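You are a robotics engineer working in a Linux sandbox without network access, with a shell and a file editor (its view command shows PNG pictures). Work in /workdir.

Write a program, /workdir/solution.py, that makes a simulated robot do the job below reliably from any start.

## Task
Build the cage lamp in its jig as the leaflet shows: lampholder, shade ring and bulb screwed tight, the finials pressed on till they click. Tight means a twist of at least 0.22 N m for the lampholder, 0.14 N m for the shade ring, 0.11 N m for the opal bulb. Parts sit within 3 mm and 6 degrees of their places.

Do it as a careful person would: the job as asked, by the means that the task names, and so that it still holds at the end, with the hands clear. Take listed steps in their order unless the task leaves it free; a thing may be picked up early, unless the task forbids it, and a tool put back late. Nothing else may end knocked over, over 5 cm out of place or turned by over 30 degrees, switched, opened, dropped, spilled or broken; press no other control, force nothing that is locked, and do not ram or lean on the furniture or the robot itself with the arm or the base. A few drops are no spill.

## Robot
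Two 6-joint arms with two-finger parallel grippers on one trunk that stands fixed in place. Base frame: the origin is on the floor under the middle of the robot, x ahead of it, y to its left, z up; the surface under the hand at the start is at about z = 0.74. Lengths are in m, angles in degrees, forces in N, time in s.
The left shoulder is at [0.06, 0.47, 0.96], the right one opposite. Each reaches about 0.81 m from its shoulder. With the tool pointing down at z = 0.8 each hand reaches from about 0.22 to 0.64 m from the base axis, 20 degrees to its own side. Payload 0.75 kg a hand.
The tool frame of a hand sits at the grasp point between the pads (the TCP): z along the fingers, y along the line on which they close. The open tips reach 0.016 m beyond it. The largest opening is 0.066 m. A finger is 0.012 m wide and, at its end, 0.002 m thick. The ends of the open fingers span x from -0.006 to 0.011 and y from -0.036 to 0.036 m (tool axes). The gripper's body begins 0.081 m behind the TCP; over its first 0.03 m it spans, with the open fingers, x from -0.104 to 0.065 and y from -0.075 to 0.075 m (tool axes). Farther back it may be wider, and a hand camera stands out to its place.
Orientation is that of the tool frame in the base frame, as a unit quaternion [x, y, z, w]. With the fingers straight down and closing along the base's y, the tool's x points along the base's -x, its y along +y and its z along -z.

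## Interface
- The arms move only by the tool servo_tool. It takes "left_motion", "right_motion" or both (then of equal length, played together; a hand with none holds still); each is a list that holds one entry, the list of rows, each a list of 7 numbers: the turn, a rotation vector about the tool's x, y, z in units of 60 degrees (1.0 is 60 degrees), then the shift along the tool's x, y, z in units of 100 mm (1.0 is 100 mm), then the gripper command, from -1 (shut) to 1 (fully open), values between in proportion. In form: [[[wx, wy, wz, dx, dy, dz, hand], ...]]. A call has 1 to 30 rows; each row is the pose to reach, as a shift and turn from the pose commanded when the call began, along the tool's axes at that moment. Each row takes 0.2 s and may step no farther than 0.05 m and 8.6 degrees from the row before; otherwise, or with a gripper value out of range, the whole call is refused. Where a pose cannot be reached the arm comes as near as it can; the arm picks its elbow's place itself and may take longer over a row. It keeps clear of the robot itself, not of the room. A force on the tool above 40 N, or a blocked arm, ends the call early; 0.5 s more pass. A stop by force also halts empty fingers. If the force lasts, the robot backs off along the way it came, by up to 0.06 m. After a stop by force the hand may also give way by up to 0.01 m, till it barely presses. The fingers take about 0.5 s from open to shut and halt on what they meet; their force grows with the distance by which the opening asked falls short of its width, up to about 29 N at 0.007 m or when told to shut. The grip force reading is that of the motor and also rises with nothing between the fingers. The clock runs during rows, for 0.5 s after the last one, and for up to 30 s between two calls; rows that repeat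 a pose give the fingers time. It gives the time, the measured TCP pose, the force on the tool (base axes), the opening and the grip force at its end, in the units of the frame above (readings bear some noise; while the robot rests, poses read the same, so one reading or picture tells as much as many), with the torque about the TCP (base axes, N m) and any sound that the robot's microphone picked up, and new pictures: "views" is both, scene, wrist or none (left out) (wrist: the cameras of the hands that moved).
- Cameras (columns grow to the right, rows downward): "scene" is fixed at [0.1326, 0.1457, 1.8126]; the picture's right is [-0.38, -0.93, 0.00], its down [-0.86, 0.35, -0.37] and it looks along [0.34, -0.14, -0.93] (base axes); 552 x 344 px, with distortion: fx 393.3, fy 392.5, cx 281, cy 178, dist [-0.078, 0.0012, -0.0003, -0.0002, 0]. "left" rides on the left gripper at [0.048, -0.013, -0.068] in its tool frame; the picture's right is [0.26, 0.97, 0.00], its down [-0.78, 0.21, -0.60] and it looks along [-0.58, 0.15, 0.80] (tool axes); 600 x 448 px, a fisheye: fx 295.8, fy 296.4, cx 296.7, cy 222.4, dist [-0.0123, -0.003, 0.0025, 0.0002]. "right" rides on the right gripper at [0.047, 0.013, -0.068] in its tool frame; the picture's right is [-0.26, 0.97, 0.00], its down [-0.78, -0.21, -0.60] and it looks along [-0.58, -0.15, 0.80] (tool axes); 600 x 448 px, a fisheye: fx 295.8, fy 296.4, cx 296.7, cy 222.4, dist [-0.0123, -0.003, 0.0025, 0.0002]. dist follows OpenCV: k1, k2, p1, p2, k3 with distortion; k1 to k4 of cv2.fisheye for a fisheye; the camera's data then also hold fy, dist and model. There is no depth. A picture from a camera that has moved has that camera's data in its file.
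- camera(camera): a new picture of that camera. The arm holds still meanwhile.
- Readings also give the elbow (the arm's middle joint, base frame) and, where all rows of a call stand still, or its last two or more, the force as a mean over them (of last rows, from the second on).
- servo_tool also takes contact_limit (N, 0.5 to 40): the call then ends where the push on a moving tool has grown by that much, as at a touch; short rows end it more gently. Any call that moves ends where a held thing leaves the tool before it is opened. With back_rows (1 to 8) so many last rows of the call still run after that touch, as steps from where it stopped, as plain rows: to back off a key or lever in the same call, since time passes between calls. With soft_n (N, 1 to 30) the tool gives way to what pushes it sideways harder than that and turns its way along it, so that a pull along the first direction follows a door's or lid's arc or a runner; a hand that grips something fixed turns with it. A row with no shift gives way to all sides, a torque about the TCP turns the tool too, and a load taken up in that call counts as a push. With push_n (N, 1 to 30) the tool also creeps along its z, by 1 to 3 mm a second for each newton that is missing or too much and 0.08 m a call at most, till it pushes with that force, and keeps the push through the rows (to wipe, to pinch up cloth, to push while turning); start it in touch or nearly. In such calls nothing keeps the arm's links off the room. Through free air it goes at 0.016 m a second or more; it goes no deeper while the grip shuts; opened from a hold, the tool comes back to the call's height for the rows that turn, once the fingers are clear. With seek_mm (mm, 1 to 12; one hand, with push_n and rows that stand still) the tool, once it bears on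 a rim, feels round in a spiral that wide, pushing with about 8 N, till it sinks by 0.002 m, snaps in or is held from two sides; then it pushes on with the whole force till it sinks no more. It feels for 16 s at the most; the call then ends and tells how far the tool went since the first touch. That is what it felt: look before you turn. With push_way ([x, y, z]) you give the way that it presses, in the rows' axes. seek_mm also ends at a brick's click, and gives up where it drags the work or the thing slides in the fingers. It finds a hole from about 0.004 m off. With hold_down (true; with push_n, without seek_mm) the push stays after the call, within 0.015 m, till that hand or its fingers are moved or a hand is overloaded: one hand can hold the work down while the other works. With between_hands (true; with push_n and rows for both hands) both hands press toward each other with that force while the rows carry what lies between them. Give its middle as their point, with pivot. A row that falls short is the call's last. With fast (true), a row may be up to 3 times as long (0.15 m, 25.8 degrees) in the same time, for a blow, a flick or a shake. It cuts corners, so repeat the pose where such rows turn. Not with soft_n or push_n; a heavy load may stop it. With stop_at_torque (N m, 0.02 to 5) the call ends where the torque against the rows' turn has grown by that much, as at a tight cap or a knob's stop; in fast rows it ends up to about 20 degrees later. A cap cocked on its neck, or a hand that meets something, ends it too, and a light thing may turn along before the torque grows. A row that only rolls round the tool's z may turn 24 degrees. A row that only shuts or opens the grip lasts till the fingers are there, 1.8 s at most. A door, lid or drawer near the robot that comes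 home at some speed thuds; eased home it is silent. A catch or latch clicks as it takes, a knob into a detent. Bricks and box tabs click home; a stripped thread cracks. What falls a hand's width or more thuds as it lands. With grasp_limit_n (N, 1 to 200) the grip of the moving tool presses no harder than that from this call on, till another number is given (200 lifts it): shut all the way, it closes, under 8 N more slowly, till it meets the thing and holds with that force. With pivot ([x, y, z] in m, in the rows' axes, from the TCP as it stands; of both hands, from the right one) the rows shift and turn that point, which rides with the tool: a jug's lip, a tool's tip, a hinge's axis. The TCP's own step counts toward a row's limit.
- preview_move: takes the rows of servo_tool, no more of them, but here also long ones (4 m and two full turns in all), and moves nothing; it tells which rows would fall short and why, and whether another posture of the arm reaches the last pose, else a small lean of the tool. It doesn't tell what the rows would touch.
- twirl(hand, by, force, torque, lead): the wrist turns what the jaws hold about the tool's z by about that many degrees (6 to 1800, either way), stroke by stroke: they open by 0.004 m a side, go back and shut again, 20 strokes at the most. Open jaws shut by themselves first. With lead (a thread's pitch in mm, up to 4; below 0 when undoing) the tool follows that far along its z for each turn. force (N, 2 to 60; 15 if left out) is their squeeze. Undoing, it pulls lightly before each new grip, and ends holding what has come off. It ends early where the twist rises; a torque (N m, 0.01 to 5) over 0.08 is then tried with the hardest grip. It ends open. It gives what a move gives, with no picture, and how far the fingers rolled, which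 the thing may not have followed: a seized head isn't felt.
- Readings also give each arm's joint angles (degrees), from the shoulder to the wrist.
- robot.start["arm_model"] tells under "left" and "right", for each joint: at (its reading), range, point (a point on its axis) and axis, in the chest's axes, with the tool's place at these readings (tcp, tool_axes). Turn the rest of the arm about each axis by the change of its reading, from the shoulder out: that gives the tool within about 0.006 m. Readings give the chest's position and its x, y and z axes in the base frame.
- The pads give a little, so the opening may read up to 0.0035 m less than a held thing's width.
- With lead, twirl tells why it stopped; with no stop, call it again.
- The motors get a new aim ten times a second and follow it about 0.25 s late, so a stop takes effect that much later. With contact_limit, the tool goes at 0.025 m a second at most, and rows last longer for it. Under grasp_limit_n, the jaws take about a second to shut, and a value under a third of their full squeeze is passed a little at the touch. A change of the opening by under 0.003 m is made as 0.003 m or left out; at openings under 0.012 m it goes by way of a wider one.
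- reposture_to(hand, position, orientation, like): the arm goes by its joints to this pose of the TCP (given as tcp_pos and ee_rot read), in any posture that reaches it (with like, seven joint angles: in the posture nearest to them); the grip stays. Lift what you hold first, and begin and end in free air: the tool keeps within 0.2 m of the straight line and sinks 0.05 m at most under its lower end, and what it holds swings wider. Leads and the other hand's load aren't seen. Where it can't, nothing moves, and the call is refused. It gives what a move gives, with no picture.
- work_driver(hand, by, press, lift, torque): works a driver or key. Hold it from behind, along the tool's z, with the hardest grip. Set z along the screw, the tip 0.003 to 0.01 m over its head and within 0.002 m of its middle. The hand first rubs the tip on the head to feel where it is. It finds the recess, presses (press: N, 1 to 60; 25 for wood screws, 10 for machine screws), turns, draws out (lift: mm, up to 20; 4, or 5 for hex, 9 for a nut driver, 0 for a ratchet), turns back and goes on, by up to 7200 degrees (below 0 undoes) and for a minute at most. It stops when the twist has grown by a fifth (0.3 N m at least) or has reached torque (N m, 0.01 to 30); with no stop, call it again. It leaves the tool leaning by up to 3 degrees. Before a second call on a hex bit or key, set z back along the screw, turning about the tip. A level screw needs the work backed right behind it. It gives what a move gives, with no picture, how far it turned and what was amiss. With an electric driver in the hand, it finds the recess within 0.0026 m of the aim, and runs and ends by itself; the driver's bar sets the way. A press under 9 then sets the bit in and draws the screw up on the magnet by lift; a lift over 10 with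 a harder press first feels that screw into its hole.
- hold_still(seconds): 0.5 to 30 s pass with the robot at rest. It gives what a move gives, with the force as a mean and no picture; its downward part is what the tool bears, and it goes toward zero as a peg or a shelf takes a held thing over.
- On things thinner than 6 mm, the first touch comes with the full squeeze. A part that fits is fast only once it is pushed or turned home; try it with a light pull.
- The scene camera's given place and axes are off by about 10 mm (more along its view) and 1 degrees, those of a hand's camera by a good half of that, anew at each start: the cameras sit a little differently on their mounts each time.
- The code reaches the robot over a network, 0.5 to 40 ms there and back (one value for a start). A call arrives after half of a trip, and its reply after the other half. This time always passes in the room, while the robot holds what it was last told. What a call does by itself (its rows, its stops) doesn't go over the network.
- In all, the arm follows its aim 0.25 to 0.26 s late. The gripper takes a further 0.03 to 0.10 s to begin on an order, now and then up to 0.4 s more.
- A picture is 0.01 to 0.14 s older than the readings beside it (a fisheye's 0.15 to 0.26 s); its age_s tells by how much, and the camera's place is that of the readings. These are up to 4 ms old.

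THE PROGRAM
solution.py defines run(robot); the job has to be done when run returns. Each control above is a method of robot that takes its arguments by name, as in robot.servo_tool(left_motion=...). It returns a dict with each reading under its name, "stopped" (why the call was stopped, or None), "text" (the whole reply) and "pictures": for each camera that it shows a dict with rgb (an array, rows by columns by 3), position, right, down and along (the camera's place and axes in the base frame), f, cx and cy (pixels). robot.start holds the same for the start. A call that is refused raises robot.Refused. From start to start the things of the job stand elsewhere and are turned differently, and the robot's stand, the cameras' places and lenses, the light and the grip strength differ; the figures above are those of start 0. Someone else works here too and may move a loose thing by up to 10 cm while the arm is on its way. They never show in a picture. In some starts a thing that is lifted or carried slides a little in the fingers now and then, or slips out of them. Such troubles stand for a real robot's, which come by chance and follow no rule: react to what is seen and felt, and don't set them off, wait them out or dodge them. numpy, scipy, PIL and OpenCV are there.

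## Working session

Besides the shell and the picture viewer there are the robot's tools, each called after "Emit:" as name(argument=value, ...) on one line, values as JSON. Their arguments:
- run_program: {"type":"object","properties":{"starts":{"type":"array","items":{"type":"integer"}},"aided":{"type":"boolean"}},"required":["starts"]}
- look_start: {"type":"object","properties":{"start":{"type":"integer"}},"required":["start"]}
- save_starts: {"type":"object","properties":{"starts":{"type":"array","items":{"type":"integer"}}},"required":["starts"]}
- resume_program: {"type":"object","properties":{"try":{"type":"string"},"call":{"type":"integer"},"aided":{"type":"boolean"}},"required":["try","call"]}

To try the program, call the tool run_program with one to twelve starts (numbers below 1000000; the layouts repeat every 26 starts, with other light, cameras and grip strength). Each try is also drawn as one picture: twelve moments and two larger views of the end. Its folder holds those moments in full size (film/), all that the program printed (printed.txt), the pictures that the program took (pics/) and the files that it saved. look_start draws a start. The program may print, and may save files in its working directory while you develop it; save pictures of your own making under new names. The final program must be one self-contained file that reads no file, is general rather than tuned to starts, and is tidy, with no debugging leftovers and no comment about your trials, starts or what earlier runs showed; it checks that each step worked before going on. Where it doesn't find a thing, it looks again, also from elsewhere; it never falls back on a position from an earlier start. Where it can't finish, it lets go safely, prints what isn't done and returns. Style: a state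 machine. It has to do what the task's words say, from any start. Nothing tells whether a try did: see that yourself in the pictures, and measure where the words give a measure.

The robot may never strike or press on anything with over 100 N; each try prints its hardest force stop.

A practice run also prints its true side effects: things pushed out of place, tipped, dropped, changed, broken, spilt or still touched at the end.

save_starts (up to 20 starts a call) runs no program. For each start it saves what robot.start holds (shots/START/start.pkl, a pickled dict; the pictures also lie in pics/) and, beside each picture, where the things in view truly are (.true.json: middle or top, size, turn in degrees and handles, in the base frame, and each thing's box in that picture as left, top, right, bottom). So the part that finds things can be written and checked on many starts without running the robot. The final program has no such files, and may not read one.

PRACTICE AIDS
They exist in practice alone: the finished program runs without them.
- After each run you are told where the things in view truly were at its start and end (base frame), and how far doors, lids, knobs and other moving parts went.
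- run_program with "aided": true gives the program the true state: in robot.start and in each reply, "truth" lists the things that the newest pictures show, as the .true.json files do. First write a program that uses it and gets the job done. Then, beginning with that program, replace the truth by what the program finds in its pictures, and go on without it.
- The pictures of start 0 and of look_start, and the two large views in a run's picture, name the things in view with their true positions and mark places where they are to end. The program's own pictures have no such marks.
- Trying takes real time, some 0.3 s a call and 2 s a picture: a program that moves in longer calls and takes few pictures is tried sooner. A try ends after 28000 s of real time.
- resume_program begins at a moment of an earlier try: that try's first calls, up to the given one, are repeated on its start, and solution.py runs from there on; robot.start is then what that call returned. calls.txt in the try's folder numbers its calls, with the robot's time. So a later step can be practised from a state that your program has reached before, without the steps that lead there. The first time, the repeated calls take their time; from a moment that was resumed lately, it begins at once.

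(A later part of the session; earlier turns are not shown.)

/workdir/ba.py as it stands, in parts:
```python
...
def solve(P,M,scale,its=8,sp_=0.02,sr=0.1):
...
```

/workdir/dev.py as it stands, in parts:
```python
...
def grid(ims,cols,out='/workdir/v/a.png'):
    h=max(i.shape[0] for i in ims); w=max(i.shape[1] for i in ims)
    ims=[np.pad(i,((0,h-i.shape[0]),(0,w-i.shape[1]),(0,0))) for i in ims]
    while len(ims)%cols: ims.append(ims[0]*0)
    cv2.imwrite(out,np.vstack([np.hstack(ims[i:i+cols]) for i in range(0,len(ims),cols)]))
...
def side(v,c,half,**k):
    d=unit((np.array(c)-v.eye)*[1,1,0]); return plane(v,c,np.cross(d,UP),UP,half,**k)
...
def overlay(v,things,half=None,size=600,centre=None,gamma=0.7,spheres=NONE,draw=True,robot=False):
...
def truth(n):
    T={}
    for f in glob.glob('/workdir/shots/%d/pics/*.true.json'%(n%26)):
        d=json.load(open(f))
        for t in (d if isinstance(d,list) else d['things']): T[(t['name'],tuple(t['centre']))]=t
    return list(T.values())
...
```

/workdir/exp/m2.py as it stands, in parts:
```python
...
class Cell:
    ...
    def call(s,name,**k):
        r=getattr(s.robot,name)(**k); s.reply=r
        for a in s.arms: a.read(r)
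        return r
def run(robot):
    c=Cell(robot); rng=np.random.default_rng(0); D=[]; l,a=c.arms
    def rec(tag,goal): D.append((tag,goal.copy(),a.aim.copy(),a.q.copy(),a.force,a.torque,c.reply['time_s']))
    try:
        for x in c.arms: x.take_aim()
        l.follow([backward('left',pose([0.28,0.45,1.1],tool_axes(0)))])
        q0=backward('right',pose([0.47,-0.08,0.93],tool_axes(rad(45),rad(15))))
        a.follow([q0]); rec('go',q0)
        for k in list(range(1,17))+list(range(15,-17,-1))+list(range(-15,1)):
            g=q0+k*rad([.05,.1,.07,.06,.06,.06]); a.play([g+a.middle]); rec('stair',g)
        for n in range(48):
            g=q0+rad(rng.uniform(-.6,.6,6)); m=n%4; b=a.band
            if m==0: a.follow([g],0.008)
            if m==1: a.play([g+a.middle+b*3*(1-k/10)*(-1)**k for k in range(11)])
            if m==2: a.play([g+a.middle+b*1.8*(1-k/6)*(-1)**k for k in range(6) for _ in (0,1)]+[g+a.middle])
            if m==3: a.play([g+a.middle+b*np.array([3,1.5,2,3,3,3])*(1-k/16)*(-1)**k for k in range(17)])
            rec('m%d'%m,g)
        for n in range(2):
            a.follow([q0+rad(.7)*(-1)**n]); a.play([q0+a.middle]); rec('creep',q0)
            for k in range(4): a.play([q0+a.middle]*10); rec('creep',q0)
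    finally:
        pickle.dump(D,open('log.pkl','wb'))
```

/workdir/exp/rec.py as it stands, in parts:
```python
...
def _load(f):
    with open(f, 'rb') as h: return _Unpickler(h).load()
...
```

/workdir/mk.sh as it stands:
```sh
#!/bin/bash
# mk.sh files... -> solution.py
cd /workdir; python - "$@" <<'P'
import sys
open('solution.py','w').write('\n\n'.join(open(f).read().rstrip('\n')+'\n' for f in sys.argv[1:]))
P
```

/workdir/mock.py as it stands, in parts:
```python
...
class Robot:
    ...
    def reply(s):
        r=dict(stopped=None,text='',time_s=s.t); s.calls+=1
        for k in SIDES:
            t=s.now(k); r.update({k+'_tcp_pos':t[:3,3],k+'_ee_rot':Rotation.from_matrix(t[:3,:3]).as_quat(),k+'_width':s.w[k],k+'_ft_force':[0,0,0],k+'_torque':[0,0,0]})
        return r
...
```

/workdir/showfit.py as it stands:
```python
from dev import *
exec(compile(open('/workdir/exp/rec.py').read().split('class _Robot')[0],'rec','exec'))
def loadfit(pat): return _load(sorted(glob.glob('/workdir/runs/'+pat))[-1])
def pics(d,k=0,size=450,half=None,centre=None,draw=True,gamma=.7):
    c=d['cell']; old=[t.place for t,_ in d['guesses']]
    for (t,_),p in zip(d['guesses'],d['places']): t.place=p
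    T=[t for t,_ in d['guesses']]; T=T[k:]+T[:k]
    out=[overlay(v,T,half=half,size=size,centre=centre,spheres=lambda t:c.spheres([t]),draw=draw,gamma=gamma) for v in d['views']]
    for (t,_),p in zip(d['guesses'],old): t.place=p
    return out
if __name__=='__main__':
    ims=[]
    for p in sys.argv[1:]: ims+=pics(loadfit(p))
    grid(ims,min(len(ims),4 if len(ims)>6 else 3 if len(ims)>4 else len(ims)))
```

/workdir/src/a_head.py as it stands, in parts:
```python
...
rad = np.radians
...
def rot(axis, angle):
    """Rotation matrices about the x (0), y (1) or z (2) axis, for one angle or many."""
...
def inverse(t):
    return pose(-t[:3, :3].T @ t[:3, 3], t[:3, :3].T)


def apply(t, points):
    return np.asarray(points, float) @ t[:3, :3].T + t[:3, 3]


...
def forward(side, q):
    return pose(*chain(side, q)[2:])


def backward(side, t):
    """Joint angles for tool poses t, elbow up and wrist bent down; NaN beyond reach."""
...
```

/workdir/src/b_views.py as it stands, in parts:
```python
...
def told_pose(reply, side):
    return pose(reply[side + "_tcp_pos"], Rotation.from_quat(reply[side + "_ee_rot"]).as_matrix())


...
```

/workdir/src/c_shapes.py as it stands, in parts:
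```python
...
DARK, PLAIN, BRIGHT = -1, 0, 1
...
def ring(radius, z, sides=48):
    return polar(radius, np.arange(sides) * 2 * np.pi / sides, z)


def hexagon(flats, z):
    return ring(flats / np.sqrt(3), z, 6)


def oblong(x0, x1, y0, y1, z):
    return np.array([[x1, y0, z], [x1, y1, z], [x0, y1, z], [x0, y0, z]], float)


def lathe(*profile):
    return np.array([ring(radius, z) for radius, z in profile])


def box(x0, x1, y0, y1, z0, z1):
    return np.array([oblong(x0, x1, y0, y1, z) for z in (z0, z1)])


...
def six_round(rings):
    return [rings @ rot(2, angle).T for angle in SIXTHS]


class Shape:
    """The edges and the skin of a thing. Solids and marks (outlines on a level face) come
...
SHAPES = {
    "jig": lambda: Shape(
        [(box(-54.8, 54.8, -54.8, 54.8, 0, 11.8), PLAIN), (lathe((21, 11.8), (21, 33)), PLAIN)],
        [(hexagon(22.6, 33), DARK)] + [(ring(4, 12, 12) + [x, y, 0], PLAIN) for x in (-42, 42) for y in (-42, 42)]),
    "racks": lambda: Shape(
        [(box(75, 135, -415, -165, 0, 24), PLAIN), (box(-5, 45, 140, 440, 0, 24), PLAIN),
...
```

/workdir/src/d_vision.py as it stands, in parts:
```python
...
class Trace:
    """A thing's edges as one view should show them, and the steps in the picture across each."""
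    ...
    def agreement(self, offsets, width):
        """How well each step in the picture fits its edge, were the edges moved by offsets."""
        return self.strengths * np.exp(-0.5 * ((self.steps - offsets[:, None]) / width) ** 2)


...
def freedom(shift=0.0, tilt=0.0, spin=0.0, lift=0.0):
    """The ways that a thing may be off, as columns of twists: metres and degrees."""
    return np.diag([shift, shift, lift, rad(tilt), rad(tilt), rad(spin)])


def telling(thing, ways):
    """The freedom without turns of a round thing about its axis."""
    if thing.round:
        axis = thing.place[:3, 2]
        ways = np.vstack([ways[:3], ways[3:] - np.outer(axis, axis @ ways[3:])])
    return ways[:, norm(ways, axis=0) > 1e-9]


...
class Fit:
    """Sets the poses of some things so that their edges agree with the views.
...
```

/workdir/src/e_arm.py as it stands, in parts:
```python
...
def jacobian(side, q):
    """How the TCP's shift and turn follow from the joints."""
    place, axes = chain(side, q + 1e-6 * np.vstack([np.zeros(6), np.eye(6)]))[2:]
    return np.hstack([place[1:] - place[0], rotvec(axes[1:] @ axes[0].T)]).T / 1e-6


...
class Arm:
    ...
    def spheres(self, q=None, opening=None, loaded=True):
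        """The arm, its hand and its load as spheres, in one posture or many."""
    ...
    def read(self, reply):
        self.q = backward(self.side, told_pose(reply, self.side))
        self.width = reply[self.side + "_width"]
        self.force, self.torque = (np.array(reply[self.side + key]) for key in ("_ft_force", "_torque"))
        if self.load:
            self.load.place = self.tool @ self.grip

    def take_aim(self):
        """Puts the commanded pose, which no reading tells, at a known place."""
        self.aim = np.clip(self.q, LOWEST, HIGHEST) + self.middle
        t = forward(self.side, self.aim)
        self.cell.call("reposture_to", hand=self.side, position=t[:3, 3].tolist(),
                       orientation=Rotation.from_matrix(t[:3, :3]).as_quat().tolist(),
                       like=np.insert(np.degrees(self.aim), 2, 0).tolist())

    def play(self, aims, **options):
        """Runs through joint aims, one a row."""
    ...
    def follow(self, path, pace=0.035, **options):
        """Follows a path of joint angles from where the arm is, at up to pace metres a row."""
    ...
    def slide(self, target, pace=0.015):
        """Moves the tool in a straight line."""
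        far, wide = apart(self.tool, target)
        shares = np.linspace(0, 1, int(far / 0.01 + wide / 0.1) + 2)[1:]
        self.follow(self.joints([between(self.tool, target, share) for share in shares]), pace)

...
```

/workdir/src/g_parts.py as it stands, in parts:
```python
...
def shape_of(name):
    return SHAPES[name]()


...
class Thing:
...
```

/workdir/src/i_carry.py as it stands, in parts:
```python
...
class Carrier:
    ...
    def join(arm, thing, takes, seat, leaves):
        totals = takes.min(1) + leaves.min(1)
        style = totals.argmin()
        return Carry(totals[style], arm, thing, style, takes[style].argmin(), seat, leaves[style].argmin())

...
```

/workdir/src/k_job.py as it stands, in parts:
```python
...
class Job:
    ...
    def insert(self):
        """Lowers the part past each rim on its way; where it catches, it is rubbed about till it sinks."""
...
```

View /workdir/v/a.png

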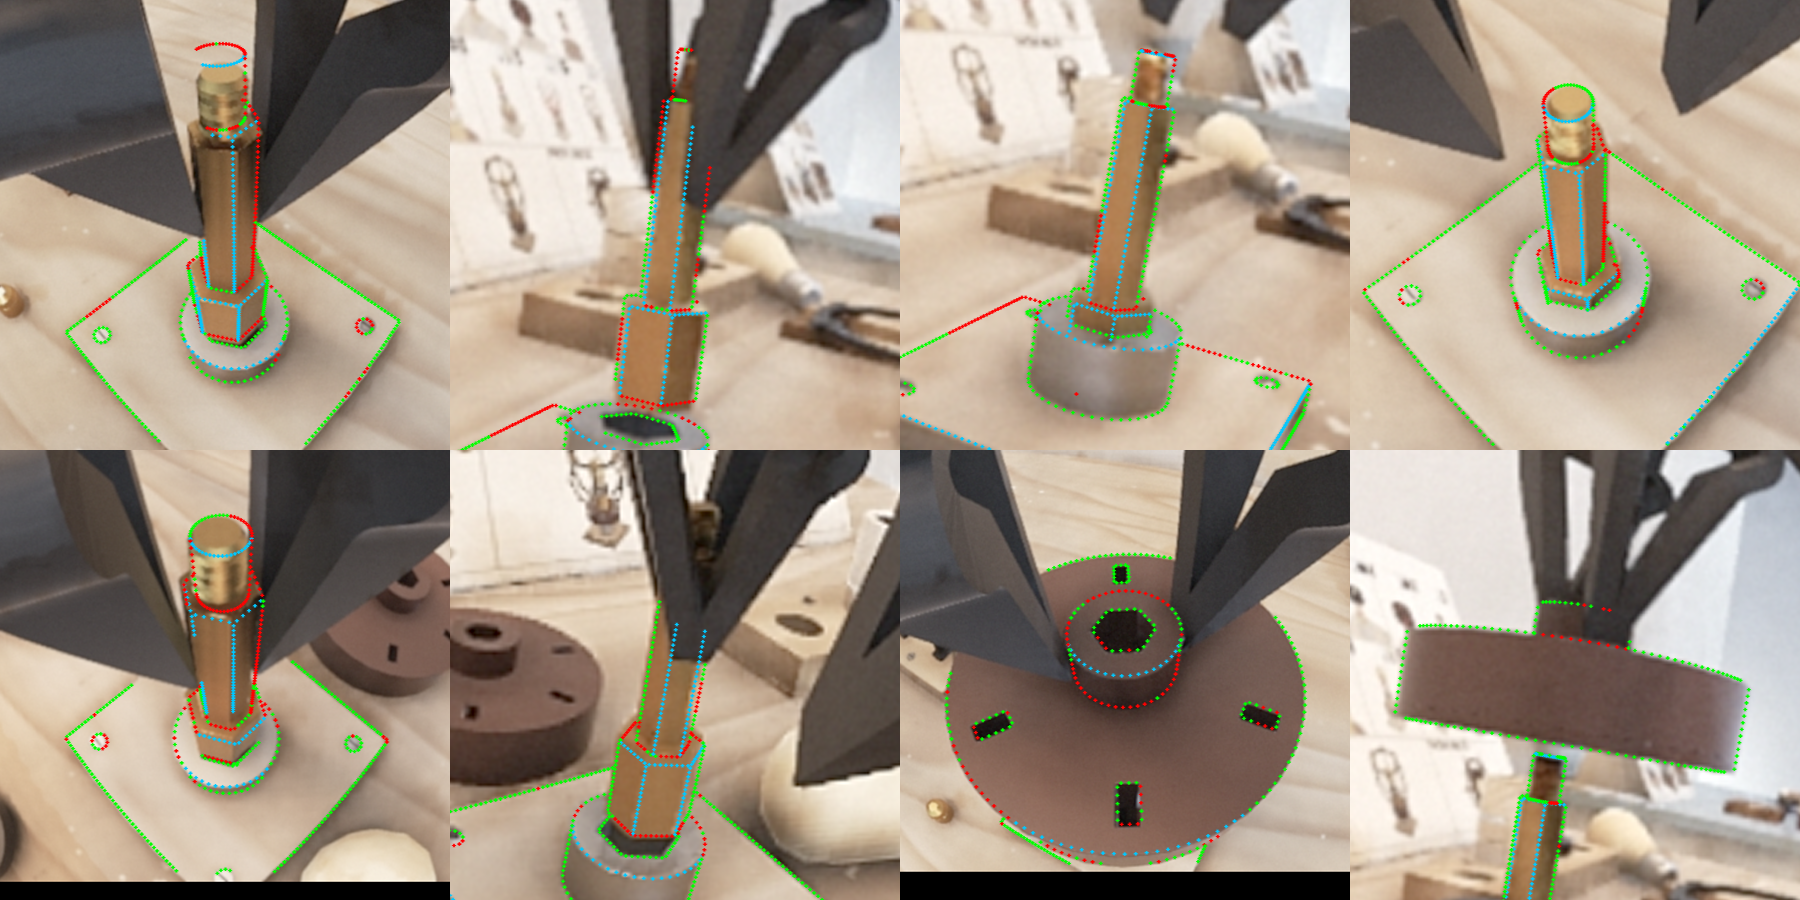

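```bash
cd /workdir; cat > t.py <<'P'
from dev import *
ims=[]
for n in (4,10):
    D=pickle.load(open('runs/009_start%d/log.pkl'%n,'rb')); S=[d for d in D if d[0]=='stair']; q0=D[0][1]
    for j in range(6):
        im=np.full((300,300,3),255,np.uint8); x=np.degrees([d[1][j]-q0[j] for d in S]); y=np.degrees([d[3][j]-q0[j] for d in S]); k=135/np.abs(x).max()
        cv2.line(im,(0,300),(300,0),(200,200,200))
        P=np.int32(np.c_[150+k*x,150-k*y]); cv2.polylines(im,[P],False,(255,0,0))
        for i,p in enumerate(P): cv2.circle(im,tuple(map(int,p)),2,(0,0,255) if 16<=i<48 else (0,150,0),-1)
        cv2.putText(im,'j%d +-%.2f'%(j,np.abs(x).max()),(5,15),0,.5,(0,0,0)); ims.append(im)
    J=jacobian('right',q0)[:3]
    for m in ('m0','m1','m2','m3'):
        E=np.array([d[3]-d[1] for d in D if d[0]==m]); print(n,m,'mean',np.degrees(E.mean(0)),'sd',np.degrees(E.std(0)),'tcp sd',(E@J.T).std(0)*1e3)
    for d in D:
        if d[0]=='creep': print('  creep',np.degrees(d[3]-d[1]))
grid(ims,6)
P
python t.py
```

```text
4 m0 mean [-0.06  0.26 -0.1   0.05  0.14 -0.1 ] sd [0.1  0.19 0.21 0.14 0.22 0.17] tcp sd [0.77 0.75 2.34]
4 m1 mean [-0.09  0.3  -0.04  0.03  0.13 -0.18] sd [0.07 0.22 0.33 0.09 0.26 0.15] tcp sd [0.85 0.76 1.84]
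4 m2 mean [-0.04  0.29 -0.13  0.02  0.14 -0.08] sd [0.1  0.18 0.22 0.08 0.16 0.21] tcp sd [0.77 0.83 1.28]
4 m3 mean [-0.06  0.21 -0.08 -0.04  0.16 -0.07] sd [0.06 0.36 0.18 0.1  0.18 0.12] tcp sd [0.56 0.57 3.5 ]
  creep [-0.03  0.84 -0.14  0.05  0.44  0.3 ]
  creep [-0.03  0.8  -0.12 -0.08  0.16  0.23]
  creep [-0.05  0.83 -0.28 -0.07  0.3   0.21]
  creep [-0.04  0.74 -0.2  -0.13  0.18  0.35]
  creep [-0.05  0.61 -0.06 -0.06  0.03  0.32]
  creep [-0.16 -0.36 -0.05 -0.3  -0.24 -0.43]
  creep [-0.17 -0.28 -0.15 -0.23 -0.   -0.31]
  creep [-0.16 -0.29 -0.09 -0.23 -0.05 -0.3 ]
  creep [-0.17 -0.25 -0.13 -0.18  0.05 -0.33]
  creep [-0.16 -0.26 -0.07 -0.19  0.   -0.32]
10 m0 mean [-0.01  0.19 -0.04  0.02  0.07 -0.08] sd [0.07 0.13 0.28 0.11 0.23 0.15] tcp sd [0.85 0.76 1.29]
10 m1 mean [-0.02  0.24  0.04  0.07 -0.01 -0.13] sd [0.03 0.08 0.14 0.09 0.19 0.11] tcp sd [0.32 0.41 0.75]
10 m2 mean [-0.08  0.19 -0.02  0.08  0.01 -0.13] sd [0.06 0.11 0.07 0.07 0.15 0.13] tcp sd [0.55 0.58 0.88]
10 m3 mean [-0.04  0.12 -0.06  0.03  0.16 -0.12] sd [0.07 0.26 0.13 0.12 0.17 0.16] tcp sd [0.58 0.61 2.61]
  creep [0.04 0.88 0.04 0.13 0.45 0.24]
  creep [ 0.04  0.83 -0.03  0.04  0.36  0.27]
  creep [ 0.04  0.81 -0.21 -0.02  0.45  0.39]
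  creep [ 0.01  0.71 -0.13  0.06  0.32  0.34]
  creep [-0.    0.67 -0.16  0.02  0.28  0.34]
  creep [-0.1  -0.15 -0.63 -0.21  0.09 -0.29]
  creep [-0.11 -0.12 -0.68 -0.12  0.31 -0.33]
  creep [-0.12 -0.03 -0.77 -0.08  0.44 -0.3 ]
  creep [-0.13  0.01 -0.72 -0.08  0.35 -0.31]
  creep [-0.12  0.   -0.66 -0.08  0.29 -0.3 ]
```

View /workdir/v/a.png

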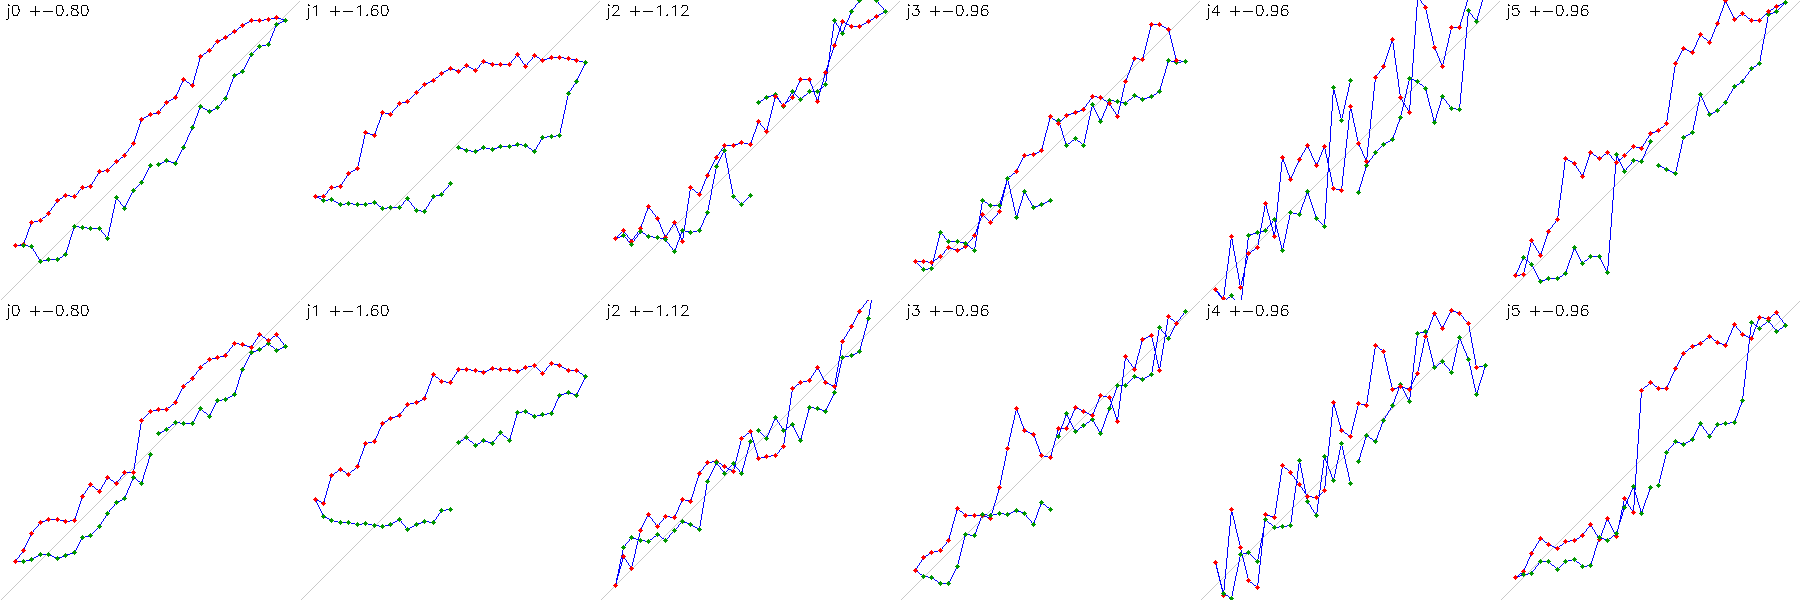

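```bash
cd /workdir; cat > t.py <<'P'
from dev import *
for n in (4,10):
    D=pickle.load(open('runs/009_start%d/log.pkl'%n,'rb'))[1:]
    E=np.array([d[2]-d[3] for d in D]); F=np.array([d[4] for d in D]); T=np.array([d[5] for d in D]); J=jacobian('right',D[0][1])
    X=np.c_[np.degrees(E),np.ones(len(E))]
    tw=T@J[3:]; tf=F@J[:3]
    for name,Y in (('F',F),('T',T),('JwT',tw),('JvF',tf),('sum',tw+tf)):
        c=np.linalg.lstsq(X,Y,rcond=None)[0]; print(n,name,'sd',Y.std(0),'res',(Y-X@c).std(0))
        if name in('JwT','JvF') and n==4: print(c.T)
    S=np.array([np.degrees(d[3]-d[1]) for d in D if d[0]=='stair']); dS=np.diff(S,axis=0); print(np.corrcoef(dS.T))
L=pickle.load(open('runs/007_start4/log.pkl','rb'))
for o in L: print(o['side'],np.degrees(backward('left',told_pose(o,'left'))),o['left_torque'],o['left_ft_force']) if o['side']=='right' else 0
P
python t.py
```

```text
4 F sd [4.66 4.41 2.06] res [2.72 2.49 1.16]
4 T sd [0.12 0.14 0.03] res [0.11 0.12 0.02]
4 JwT sd [0.03 0.16 0.16 0.08 0.16 0.04] res [0.02 0.16 0.16 0.05 0.16 0.03]
[[-0.03  0.02  0.01  0.05  0.01  0.04  0.02]
 [ 0.15  0.    0.28 -0.13  0.26 -0.2   0.17]
 [ 0.15  0.    0.28 -0.13  0.26 -0.2   0.17]
 [ 0.18 -0.08 -0.01 -0.1   0.03 -0.16 -0.09]
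 [ 0.15  0.    0.28 -0.13  0.26 -0.2   0.17]
 [ 0.07 -0.04 -0.01 -0.08  0.   -0.08 -0.04]]
4 JvF sd [0.28 1.22 1.86 0.09 1.26 0.  ] res [0.27 0.75 1.25 0.09 0.76 0.  ]
[[-0.46 -0.    0.11  0.08  0.04 -0.03 -0.01]
 [-0.08 -0.91 -3.48  0.24 -3.52  0.28 -2.52]
 [ 0.34  1.25 -5.49  0.38 -7.25  0.15 -1.52]
 [-0.15 -0.    0.05  0.03  0.04 -0.01  0.  ]
 [ 0.32  1.44 -3.14  0.21 -4.62  0.01 -0.2 ]
 [ 0.    0.    0.    0.    0.    0.    0.  ]]
4 sum sd [0.28 1.13 1.76 0.12 1.18 0.04] res [0.27 0.63 1.13 0.09 0.65 0.03]
[[ 1.    0.11 -0.01 -0.33 -0.05  0.53]
 [ 0.11  1.   -0.37  0.19  0.42  0.09]
 [-0.01 -0.37  1.    0.19 -0.51  0.15]
 [-0.33  0.19  0.19  1.   -0.02 -0.39]
 [-0.05  0.42 -0.51 -0.02  1.    0.2 ]
 [ 0.53  0.09  0.15 -0.39  0.2   1.  ]]
10 F sd [4.45 4.26 1.98] res [3.08 2.88 1.26]
10 T sd [0.14 0.17 0.02] res [0.14 0.16 0.02]
10 JwT sd [0.02 0.21 0.21 0.07 0.21 0.04] res [0.02 0.2  0.2  0.06 0.2  0.03]
10 JvF sd [0.3  1.19 1.81 0.1  1.22 0.  ] res [0.28 0.83 1.42 0.09 0.87 0.  ]
10 sum sd [0.3  1.05 1.65 0.12 1.09 0.04] res [0.29 0.65 1.24 0.1  0.7  0.03]
[[ 1.    0.15  0.16 -0.37 -0.07  0.76]
 [ 0.15  1.   -0.41  0.15  0.63 -0.03]
 [ 0.16 -0.41  1.   -0.17 -0.65  0.03]
 [-0.37  0.15 -0.17  1.    0.13 -0.37]
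 [-0.07  0.63 -0.65  0.13  1.   -0.03]
 [ 0.76 -0.03  0.03 -0.37 -0.03  1.  ]]
right [ 14.76 -23.61 117.64   6.25  98.63  24.83] [0.12, 0.14, -0.03] [-1.4, -0.9, 0.8]
right [ 14.75 -23.59 117.64   6.25  98.6   24.82] [0.09, 0.11, -0.03] [-0.6, 1.2, 0.5]
right [ 14.74 -23.57 117.64   6.25  98.58  24.82] [0.11, 0.12, 0.0] [-1.7, 0.2, 0.2]
right [ 14.74 -23.55 117.63   6.25  98.58  24.81] [-0.04, 0.09, -0.02] [-2.1, 1.1, 0.3]
right [ 14.72 -23.49 117.64   6.24  98.51  24.78] [-0.01, 0.09, 0.0] [-0.9, 0.2, 0.1]
right [ 14.71 -23.47 117.64   6.24  98.49  24.77] [-0.01, 0.07, 0.01] [-1.3, 1.7, -0.1]
right [ 14.71 -23.45 117.63   6.24  98.48  24.77] [-0.03, 0.04, 0.03] [-1.3, 1.0, -0.4]
```

```bash
cd /workdir; python - <<'P'
s=open('exp/m2.py').read(); a=s.index("        for k in list(range(1,17))"); b=s.index("    finally")
s=s[:a]+'''        for tag,opt,rows in (('plain',{},1),('plain4',{},4),('soft',dict(soft_n=30),1),('soft4',dict(soft_n=30),4),('contact',dict(contact_limit=40),1),('fast',dict(fast=True),1),('torque',dict(stop_at_torque=5),1),('repos',0,0),('hold',0,0)):
            for k in list(range(1,8))+list(range(6,-1,-1)):
                g=q0+k*rad([.1,.2,.14,.12,.12,.12])*(tag!='hold')
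                try:
                    if tag=='repos':
                        a.aim=g+a.middle; t=forward('right',a.aim); c.call("reposture_to",hand='right',position=t[:3,3].tolist(),orientation=Rotation.from_matrix(t[:3,:3]).as_quat().tolist(),like=np.insert(np.degrees(a.aim),2,0).tolist())
                    elif tag=='hold': c.call('hold_still',seconds=0.5)
                    else: a.play([g+a.middle]*rows,**opt)
                except Exception as e: print(tag,str(e)[:200]); break
                rec(tag,g)
            print(tag,' '.join(l for l in c.reply['text'].splitlines() if not l.startswith(('left','right_','chest')))[:300])
            a.take_aim(); a.follow([q0])
        print({k:v for k,v in c.reply.items() if k.startswith('right')})
'''+s[b:]
open('exp/m3.py','w').write(s)
P
./mk.sh src/[a-e]_*.py exp/m3.py
```

```text
(no output)
```

Emit:
run_program(starts=[4])

```text
start 4: the program ran to its end; ended at 143 s after 148 calls; force stops 0; side effects: none; picture: runs/010_start4/film.png
truly, at the start (base frame, m): cord grip middle [0.625, -0.295, 0.793], turned -90.0 degrees; lamp collar middle [0.323, -0.438, 0.748], turned -13.0 degrees; slotted hub middle [0.399, -0.278, 0.76], turned -64.0 degrees; brass sleeve middle [0.412, -0.126, 0.765], turned 20.0 degrees; cage rib middle [0.573, 0.315, 0.847], turned 0.0 degrees; cage rib middle [0.573, 0.265, 0.847], turned 0.0 degrees; cage rib middle [0.573, 0.215, 0.847], turned 0.0 degrees; cage rib middle [0.573, 0.165, 0.847], turned 0.0 degrees; cage rib middle [0.573, 0.115, 0.847], turned 0.0 degrees; cage rib middle [0.573, 0.065, 0.847], turned 0.0 degrees; cage hoop middle [0.455, -0.45, 0.754], turned -90.0 degrees; lampholder middle [0.633, -0.351, 0.792], turned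 -86.0 degrees; shade ring middle [0.639, -0.428, 0.77], turned 86.0 degrees; opal bulb middle [0.591, -0.536, 0.762], turned 142.0 degrees; brass finial middle [0.359, -0.02, 0.748], turned 86.0 degrees; brass finial middle [0.502, 0.398, 0.748], turned -112.0 degrees
truly, at the end (base frame, m): cord grip middle [0.625, -0.295, 0.793], turned -90.0 degrees; lamp collar middle [0.323, -0.438, 0.748], turned -13.0 degrees; slotted hub middle [0.399, -0.278, 0.76], turned -64.0 degrees; brass sleeve middle [0.412, -0.126, 0.765], turned 20.0 degrees; cage rib middle [0.573, 0.315, 0.847], turned 0.0 degrees; cage rib middle [0.573, 0.265, 0.847], turned 0.0 degrees; cage rib middle [0.573, 0.215, 0.847], turned 0.0 degrees; cage rib middle [0.573, 0.165, 0.847], turned 0.0 degrees; cage rib middle [0.573, 0.115, 0.847], turned 0.0 degrees; cage rib middle [0.573, 0.065, 0.847], turned 0.0 degrees; cage hoop middle [0.455, -0.45, 0.754], turned -90.0 degrees; lampholder middle [0.633, -0.351, 0.792], turned -86.0 degrees; shade ring middle [0.639, -0.428, 0.77], turned 86.0 degrees; opal bulb middle [0.591, -0.536, 0.762], turned 142.0 degrees; brass finial middle [0.359, -0.02, 0.748], turned 86.0 degrees; brass finial middle [0.502, 0.398, 0.748], turned -112.0 degrees
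plain time_s: 21.9 right joints allow a turn about the tool's z of: [170.0, -170.0]
plain4 time_s: 42.5 right joints allow a turn about the tool's z of: [170.0, -170.0]
soft time_s: 54.9 right joints allow a turn about the tool's z of: [170.0, -170.0]
soft4 time_s: 75.5 right joints allow a turn about the tool's z of: [170.0, -170.0]
contact time_s: 87.9 right joints allow a turn about the tool's z of: [170.0, -170.0]
fast time_s: 100.0 right joints allow a turn about the tool's z of: [170.0, -170.0]
torque time_s: 112.4 right joints allow a turn about the tool's z of: [170.0, -170.0]
repos time_s: 124.5
hold time_s: 140.8
{'right_tcp_pos': [0.4706, -0.0802, 0.9284], 'right_ee_rot': [-0.38, 0.916, 0.049, 0.12], 'right_ft_force': [2.9, 3.4, 0.0], 'right_torque': [0.07, -0.06, 0.03], 'right_width': 0.066, 'right_gripper_force': 0.1, 'right_joint angles': [43.4, 34.6, 0.0, 65.3, 0.3, 65.2, -1.8], 'right_elbow': [0.2191, -0.319, 1.173], "right joints allow a turn about the tool's z of": [170.0, -170.0]}
```

```bash
cd /workdir; cat > t.py <<'P'
from dev import *
D=pickle.load(open('runs/010_start4/log.pkl','rb')); q0=D[0][1]; ims=[]
for tag in dict.fromkeys(d[0] for d in D[1:]):
    S=[d for d in D if d[0]==tag]
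    im=np.full((300,600,3),255,np.uint8); cv2.putText(im,tag+' %.1fs'%(S[-1][6]-S[-2][6]),(5,15),0,.5,(0,0,0))
    for j in range(6):
        y=np.degrees([d[3][j]-d[1][j] for d in S]); cv2.line(im,(100*j,150),(100*j+90,150),(200,200,200)); cv2.polylines(im,[np.int32(np.c_[100*j+np.arange(len(y))*6.5,150-y*120])],False,(255,0,0))
        if j==4: cv2.polylines(im,[np.int32(np.c_[100*j+np.arange(len(y))*6.5,150-np.array([d[5]@jacobian('right',q0)[3:,4] for d in S])*300])],False,(0,0,255))
    ims.append(im)
grid(ims,3)
P
python t.py
```

```text
(no output)
```

View /workdir/v/a.png

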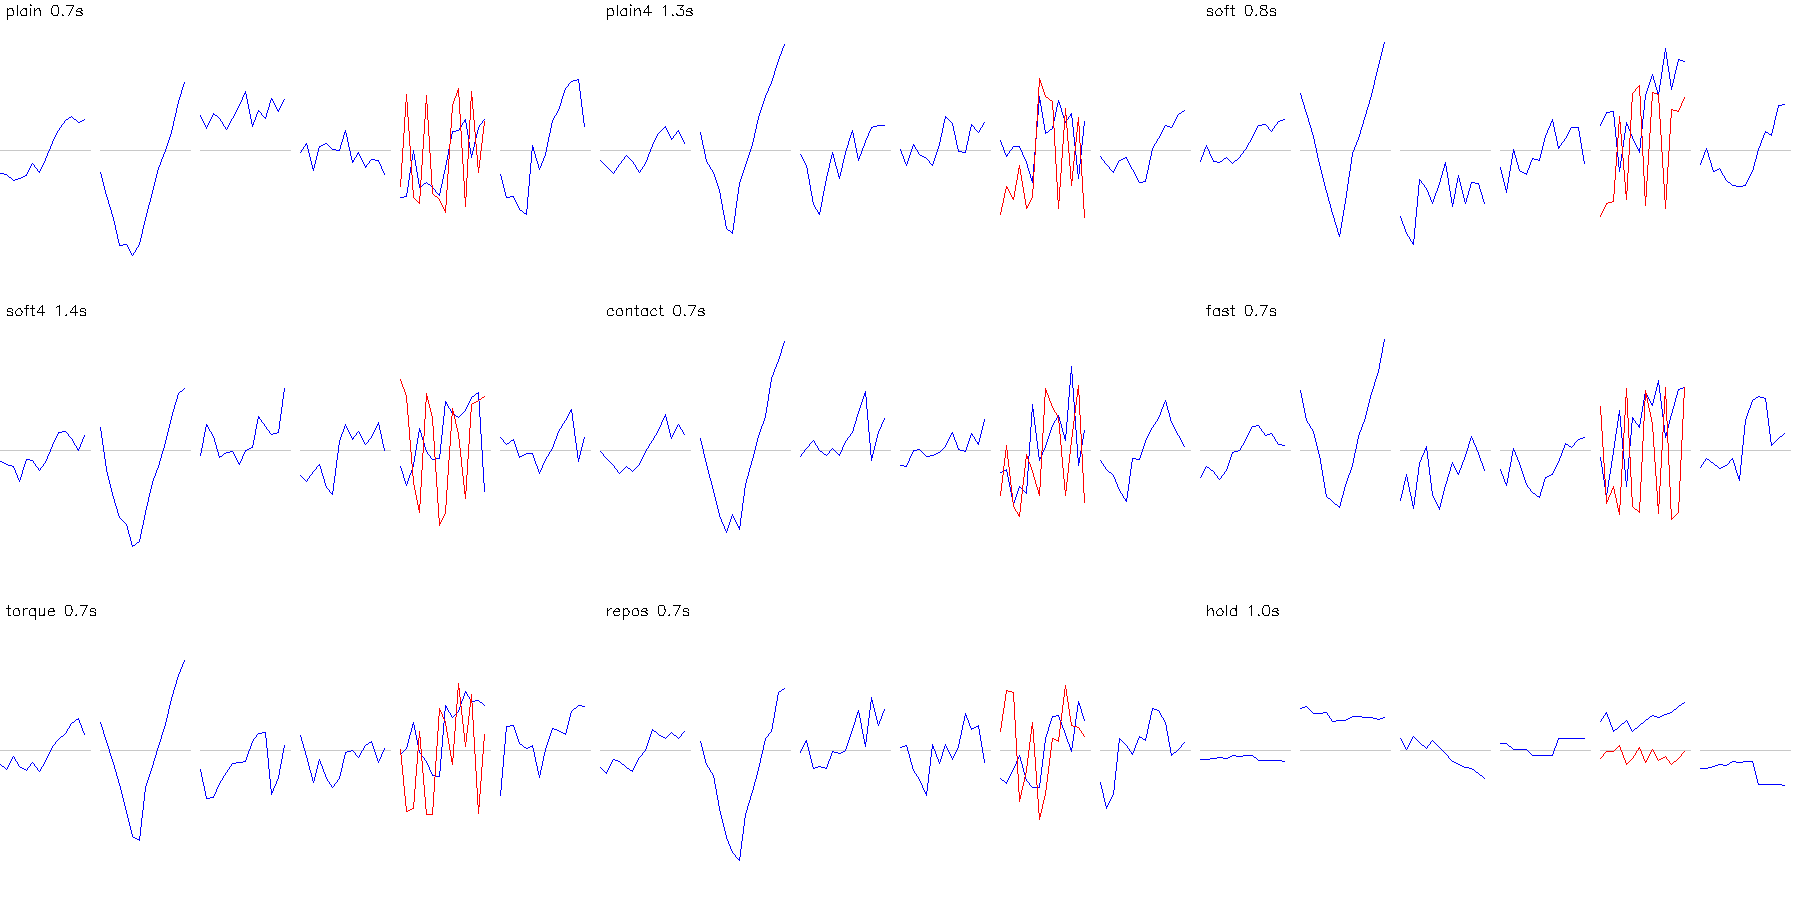

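```bash
cd /workdir
cat > tune.py <<'P'
from showfit import *
def tune(name,make,p0,cases,ways=None,rounds=4,prior=1.5,fixed=()):
    """Gauss-Newton on shape parameters; cases = (views, place, spheres, ways)"""
    keys=[k for k in p0 if k not in fixed]; p=dict(p0); cases=[list(c) for c in cases]
    for r in range(rounds):
        S=make(**p); SHAPES[name]=lambda:S; shape_of.cache_clear(); N=np.eye(len(keys))/prior**2; g=np.array([(p0[k]-p[k]) for k in keys])/prior**2; sup=[]
        dP=[]
        for k in keys:
            for h in (1e-3,-1e-3):
                S2=make(**{**p,k:p[k]+h})
                if len(S2.points)==len(S.points): break
            dP.append((S2.points-S.points)/h)
        dP=np.array(dP); tree=cKDTree(S.points)
        for c in cases:
            V,place,sph,w=c; t=Thing(name,place); f=Fit([(t,w)],V,lambda _:sph,0.0007); c[1]=place=f.places[0]; sup.append(f.support[0]); W=telling(t,w)
            A=[];b=[];ww=[]
            for n,v in enumerate(V):
                tr=Trace(v,t,place,sph,6,900); idx=tree.query(apply(inverse(place),tr.points))[1]; off=tr.slide@f.drifts[n]
                fits=tr.agreement(off,2.0 if r<rounds-2 else 1.2); wt=0.3*tr.strengths*fits/(fits.sum(1,keepdims=True)+.1); m=wt.sum(1)
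                D=np.zeros((len(idx),3*len(V))); D[:,3*n:3*n+3]=tr.slide*.0007
                A.append(np.c_[np.einsum('kni,ni->nk',dP[:,idx]@place[:3,:3].T,tr.slide),tr.slopes@W,D]); b.append((wt*tr.steps).sum(1)/(m+1e-9)); ww.append(m)
            A,b,ww=np.vstack(A),np.concatenate(b),np.concatenate(ww); H=A.T@(A*ww[:,None]); h=A.T@(ww*b); K=len(keys); Hn=H[K:,K:]+np.eye(len(H)-K)
            N+=H[:K,:K]-H[:K,K:]@np.linalg.solve(Hn,H[K:,:K]); g+=h[:K]-H[:K,K:]@np.linalg.solve(Hn,h[K:])
        d=np.linalg.solve(N,g); sd=np.sqrt(np.diag(np.linalg.inv(N)))
        for k,x in zip(keys,d): p[k]+=x
        print('%.3f'%np.mean(sup),' '.join('%s=%.2f(%.2f)'%(k,p[k],s) for k,s in zip(keys,sd)))
    return p,cases
def cases_for(name,pats,ways):
    out=[]
    for pat in pats:
        for f in sorted(glob.glob('/workdir/runs/'+pat)):
            d=_load(f); c=d['cell']
            for (t,_),pl in zip(d['guesses'],d['places']):
                if t.name==name and len(d['views'])>1: out.append((d['views'],pl,c.spheres([t]),ways))
    return out
def show(name,cases,size=400,cols=4,**k):
    grid([overlay(v,[Thing(name,pl)],size=size,spheres=sph,**k) for V,pl,sph,_ in cases for v in V],cols)
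P
sed -i 's/^from showfit import \*/from showfit import *\nfrom showfit import _load/' tune.py
cat > t.py <<'P'
from showfit import *
for t in truth(4): print(t['name'],t['size'],end='; ')
ims=[]
for pat,k in (('008_start4/fit/0053*',0),('008_start19/fit/*_5_*',0),('008_start10/fit/0036*',1),('008_start4/fit/0044*',1)):
    d=loadfit(pat); v=d['views'][k]; c=d['cell'].jig.place[:3,3]+[0,0,.012+.05]; ims.append(side(v,c,.06,size=840,hw=.03,tick=.005))
grid(ims,4)
P
python t.py; ls runs/008_start19/fit
```

```text
cord grip [0.022, 0.025, 0.098]; lamp collar [0.054, 0.054, 0.016]; slotted hub [0.104, 0.106, 0.04]; brass sleeve [0.044, 0.044, 0.05]; cage rib [0.069, 0.012, 0.206]; cage rib [0.069, 0.012, 0.206]; cage rib [0.069, 0.012, 0.206]; cage rib [0.069, 0.012, 0.206]; cage rib [0.069, 0.012, 0.206]; cage rib [0.069, 0.012, 0.206]; cage hoop [0.174, 0.164, 0.005]; lampholder [0.038, 0.038, 0.056]; shade ring [0.054, 0.054, 0.012]; opal bulb [0.053, 0.054, 0.104]; brass finial [0.015, 0.015, 0.016]; brass finial [0.015, 0.015, 0.016]; 0028_2_cordgrip.pkl
0035_3_cordgrip.pkl
0044_4_cordgrip.pkl
0047_5_collar.pkl
0055_6_collar.pkl
0066_7_collar.pkl
0068_8_hub.pkl
```

View /workdir/v/a.png

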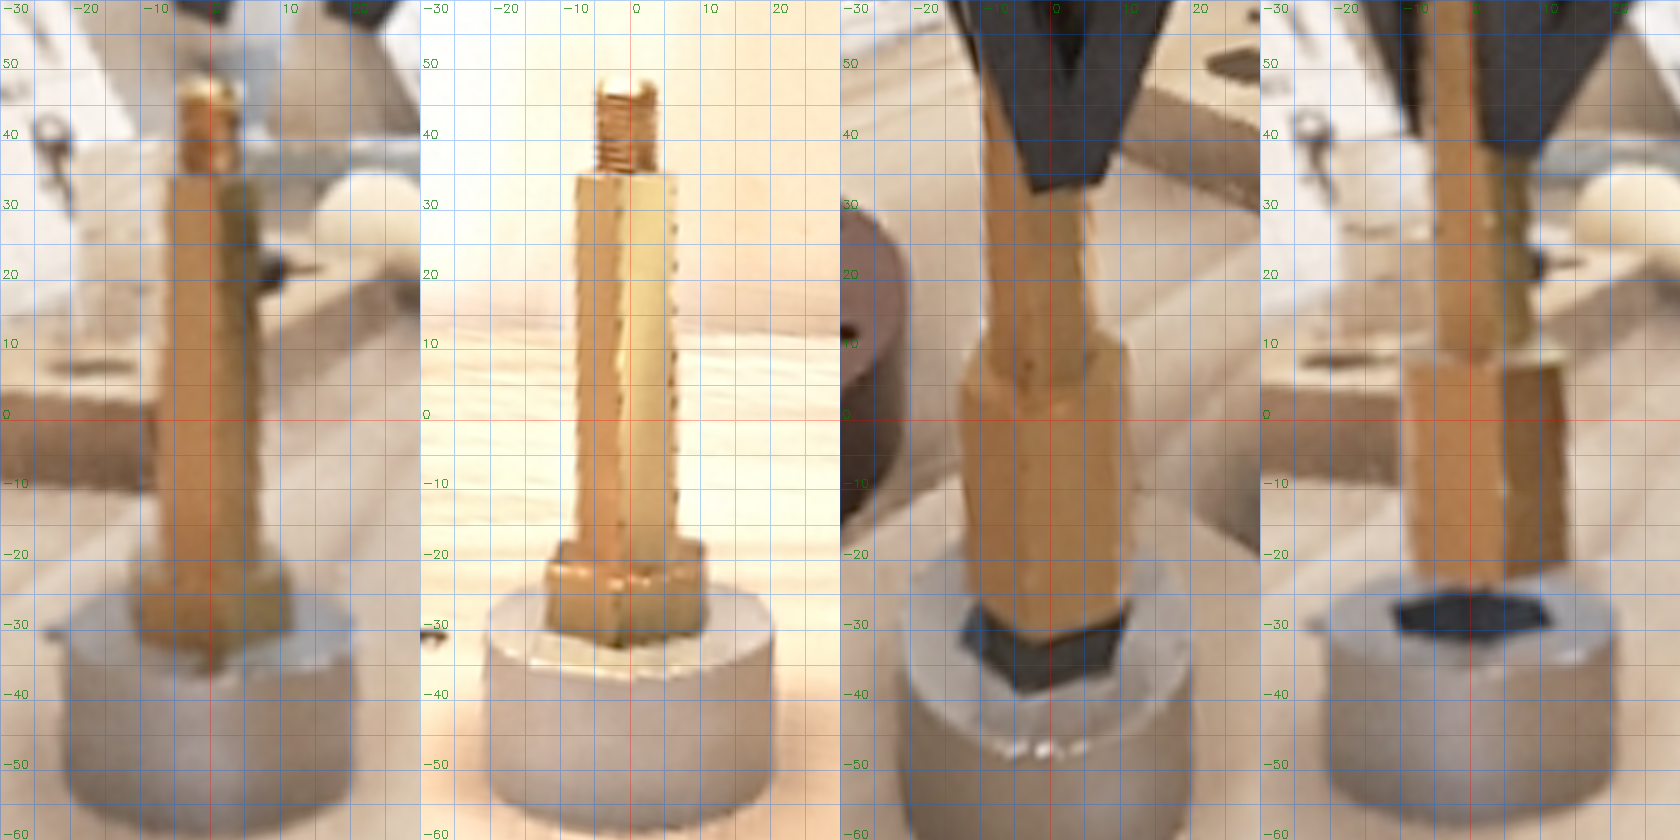

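```bash
cd /workdir; export OMP_NUM_THREADS=1; cat > t.py <<'P'
from tune import *
def cg(A,h,a,H,r,T,z0): return Shape([(np.array([hexagon(A,z0),hexagon(A,h)]),DARK),(np.array([hexagon(a,h),hexagon(a,H)]),DARK),(lathe((r,H),(r,T)),DARK)],spacing=1.5)
C=cases_for('cord grip',['008_*/fit/*'],freedom(.0015,1.5,3,.002))
p,C=tune('cord grip',cg,dict(A=21.6,h=30,a=13,H=85,r=4.3,T=98,z0=0.1),C,fixed=['z0'],rounds=5); show('cord grip',C,cols=6,size=300)
def jig(R,H,A,w,z): return Shape([(box(-w,w,-w,w,0,z),PLAIN),(lathe((R,z),(R,H)),PLAIN)],[(hexagon(A,H),DARK)]+[(ring(4,z+.2,12)+[x,y,0],PLAIN) for x in(-42,42) for y in(-42,42)])
C=cases_for('jig',['008_*/fit/*cordgrip*'],freedom(.001,0,1)); tune('jig',jig,dict(R=21,H=33,A=22.6,w=54.8,z=11.8),C)
def hub(R,h,r,H,A,a,b,w): return Shape([(lathe((R,0),(R,h)),DARK),(lathe((r,h),(r,H)),PLAIN)],[(hexagon(A,H),DARK)]+[(s@rot(2,rad(30)).T,DARK) for s in six_round(oblong(a,b,-w,w,h))])
C=cases_for('hub',['008_*/fit/*hub*'],freedom(.001,1,1,.001)); tune('hub',hub,dict(R=52,h=26,r=15.5,H=40,A=14,a=35,b=45,w=2.6),C)
def col(R,H,r): return Shape([(lathe((R,0),(R,H)),DARK)],[(ring(r,H,24),DARK)])
C=cases_for('collar',['008_*/fit/*collar*'],freedom(.001,1,1,.001)); tune('collar',col,dict(R=26.8,H=16,r=8.3),C)
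P
python t.py
```

```text
0.682 A=21.58(0.10) h=30.30(0.31) a=13.55(0.07) H=85.49(0.34) r=4.32(0.05) T=98.37(0.34)
0.702 A=21.59(0.10) h=30.56(0.31) a=13.72(0.07) H=85.60(0.34) r=4.30(0.05) T=98.35(0.34)
0.699 A=21.58(0.10) h=30.66(0.31) a=13.78(0.07) H=85.65(0.34) r=4.29(0.05) T=98.33(0.34)
0.700 A=21.59(0.10) h=30.39(0.31) a=13.71(0.07) H=85.31(0.35) r=4.27(0.06) T=98.10(0.35)
0.703 A=21.61(0.10) h=30.25(0.31) a=13.69(0.07) H=85.15(0.35) r=4.27(0.05) T=98.02(0.35)
0.743 R=20.94(0.07) H=32.77(0.20) A=22.53(0.23) w=54.78(0.08) z=11.74(0.17)
0.742 R=20.93(0.07) H=32.73(0.20) A=22.50(0.23) w=54.77(0.08) z=11.75(0.17)
0.744 R=20.96(0.07) H=32.85(0.20) A=22.51(0.25) w=54.70(0.09) z=11.88(0.17)
0.746 R=20.96(0.07) H=32.86(0.20) A=22.52(0.25) w=54.69(0.09) z=11.89(0.17)
0.778 R=51.93(0.19) h=26.14(0.22) r=15.13(0.10) H=40.27(0.26) A=14.24(0.26) a=34.87(0.20) b=45.07(0.23) w=2.55(0.09)
0.801 R=51.94(0.19) h=26.16(0.22) r=15.01(0.10) H=40.27(0.26) A=14.23(0.26) a=34.87(0.20) b=45.09(0.23) w=2.53(0.09)
0.800 R=51.96(0.19) h=26.08(0.22) r=14.98(0.10) H=40.17(0.27) A=14.27(0.26) a=34.86(0.20) b=45.11(0.23) w=2.54(0.09)
0.804 R=51.95(0.19) h=26.08(0.22) r=14.97(0.10) H=40.16(0.27) A=14.27(0.26) a=34.85(0.20) b=45.11(0.23) w=2.56(0.09)
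0.618 R=26.67(0.10) H=15.32(0.19) r=8.33(0.10)
0.647 R=26.61(0.10) H=14.17(0.18) r=8.29(0.10)
0.676 R=26.59(0.11) H=13.29(0.19) r=8.26(0.10)
0.734 R=26.74(0.10) H=12.13(0.18) r=8.29(0.11)
```

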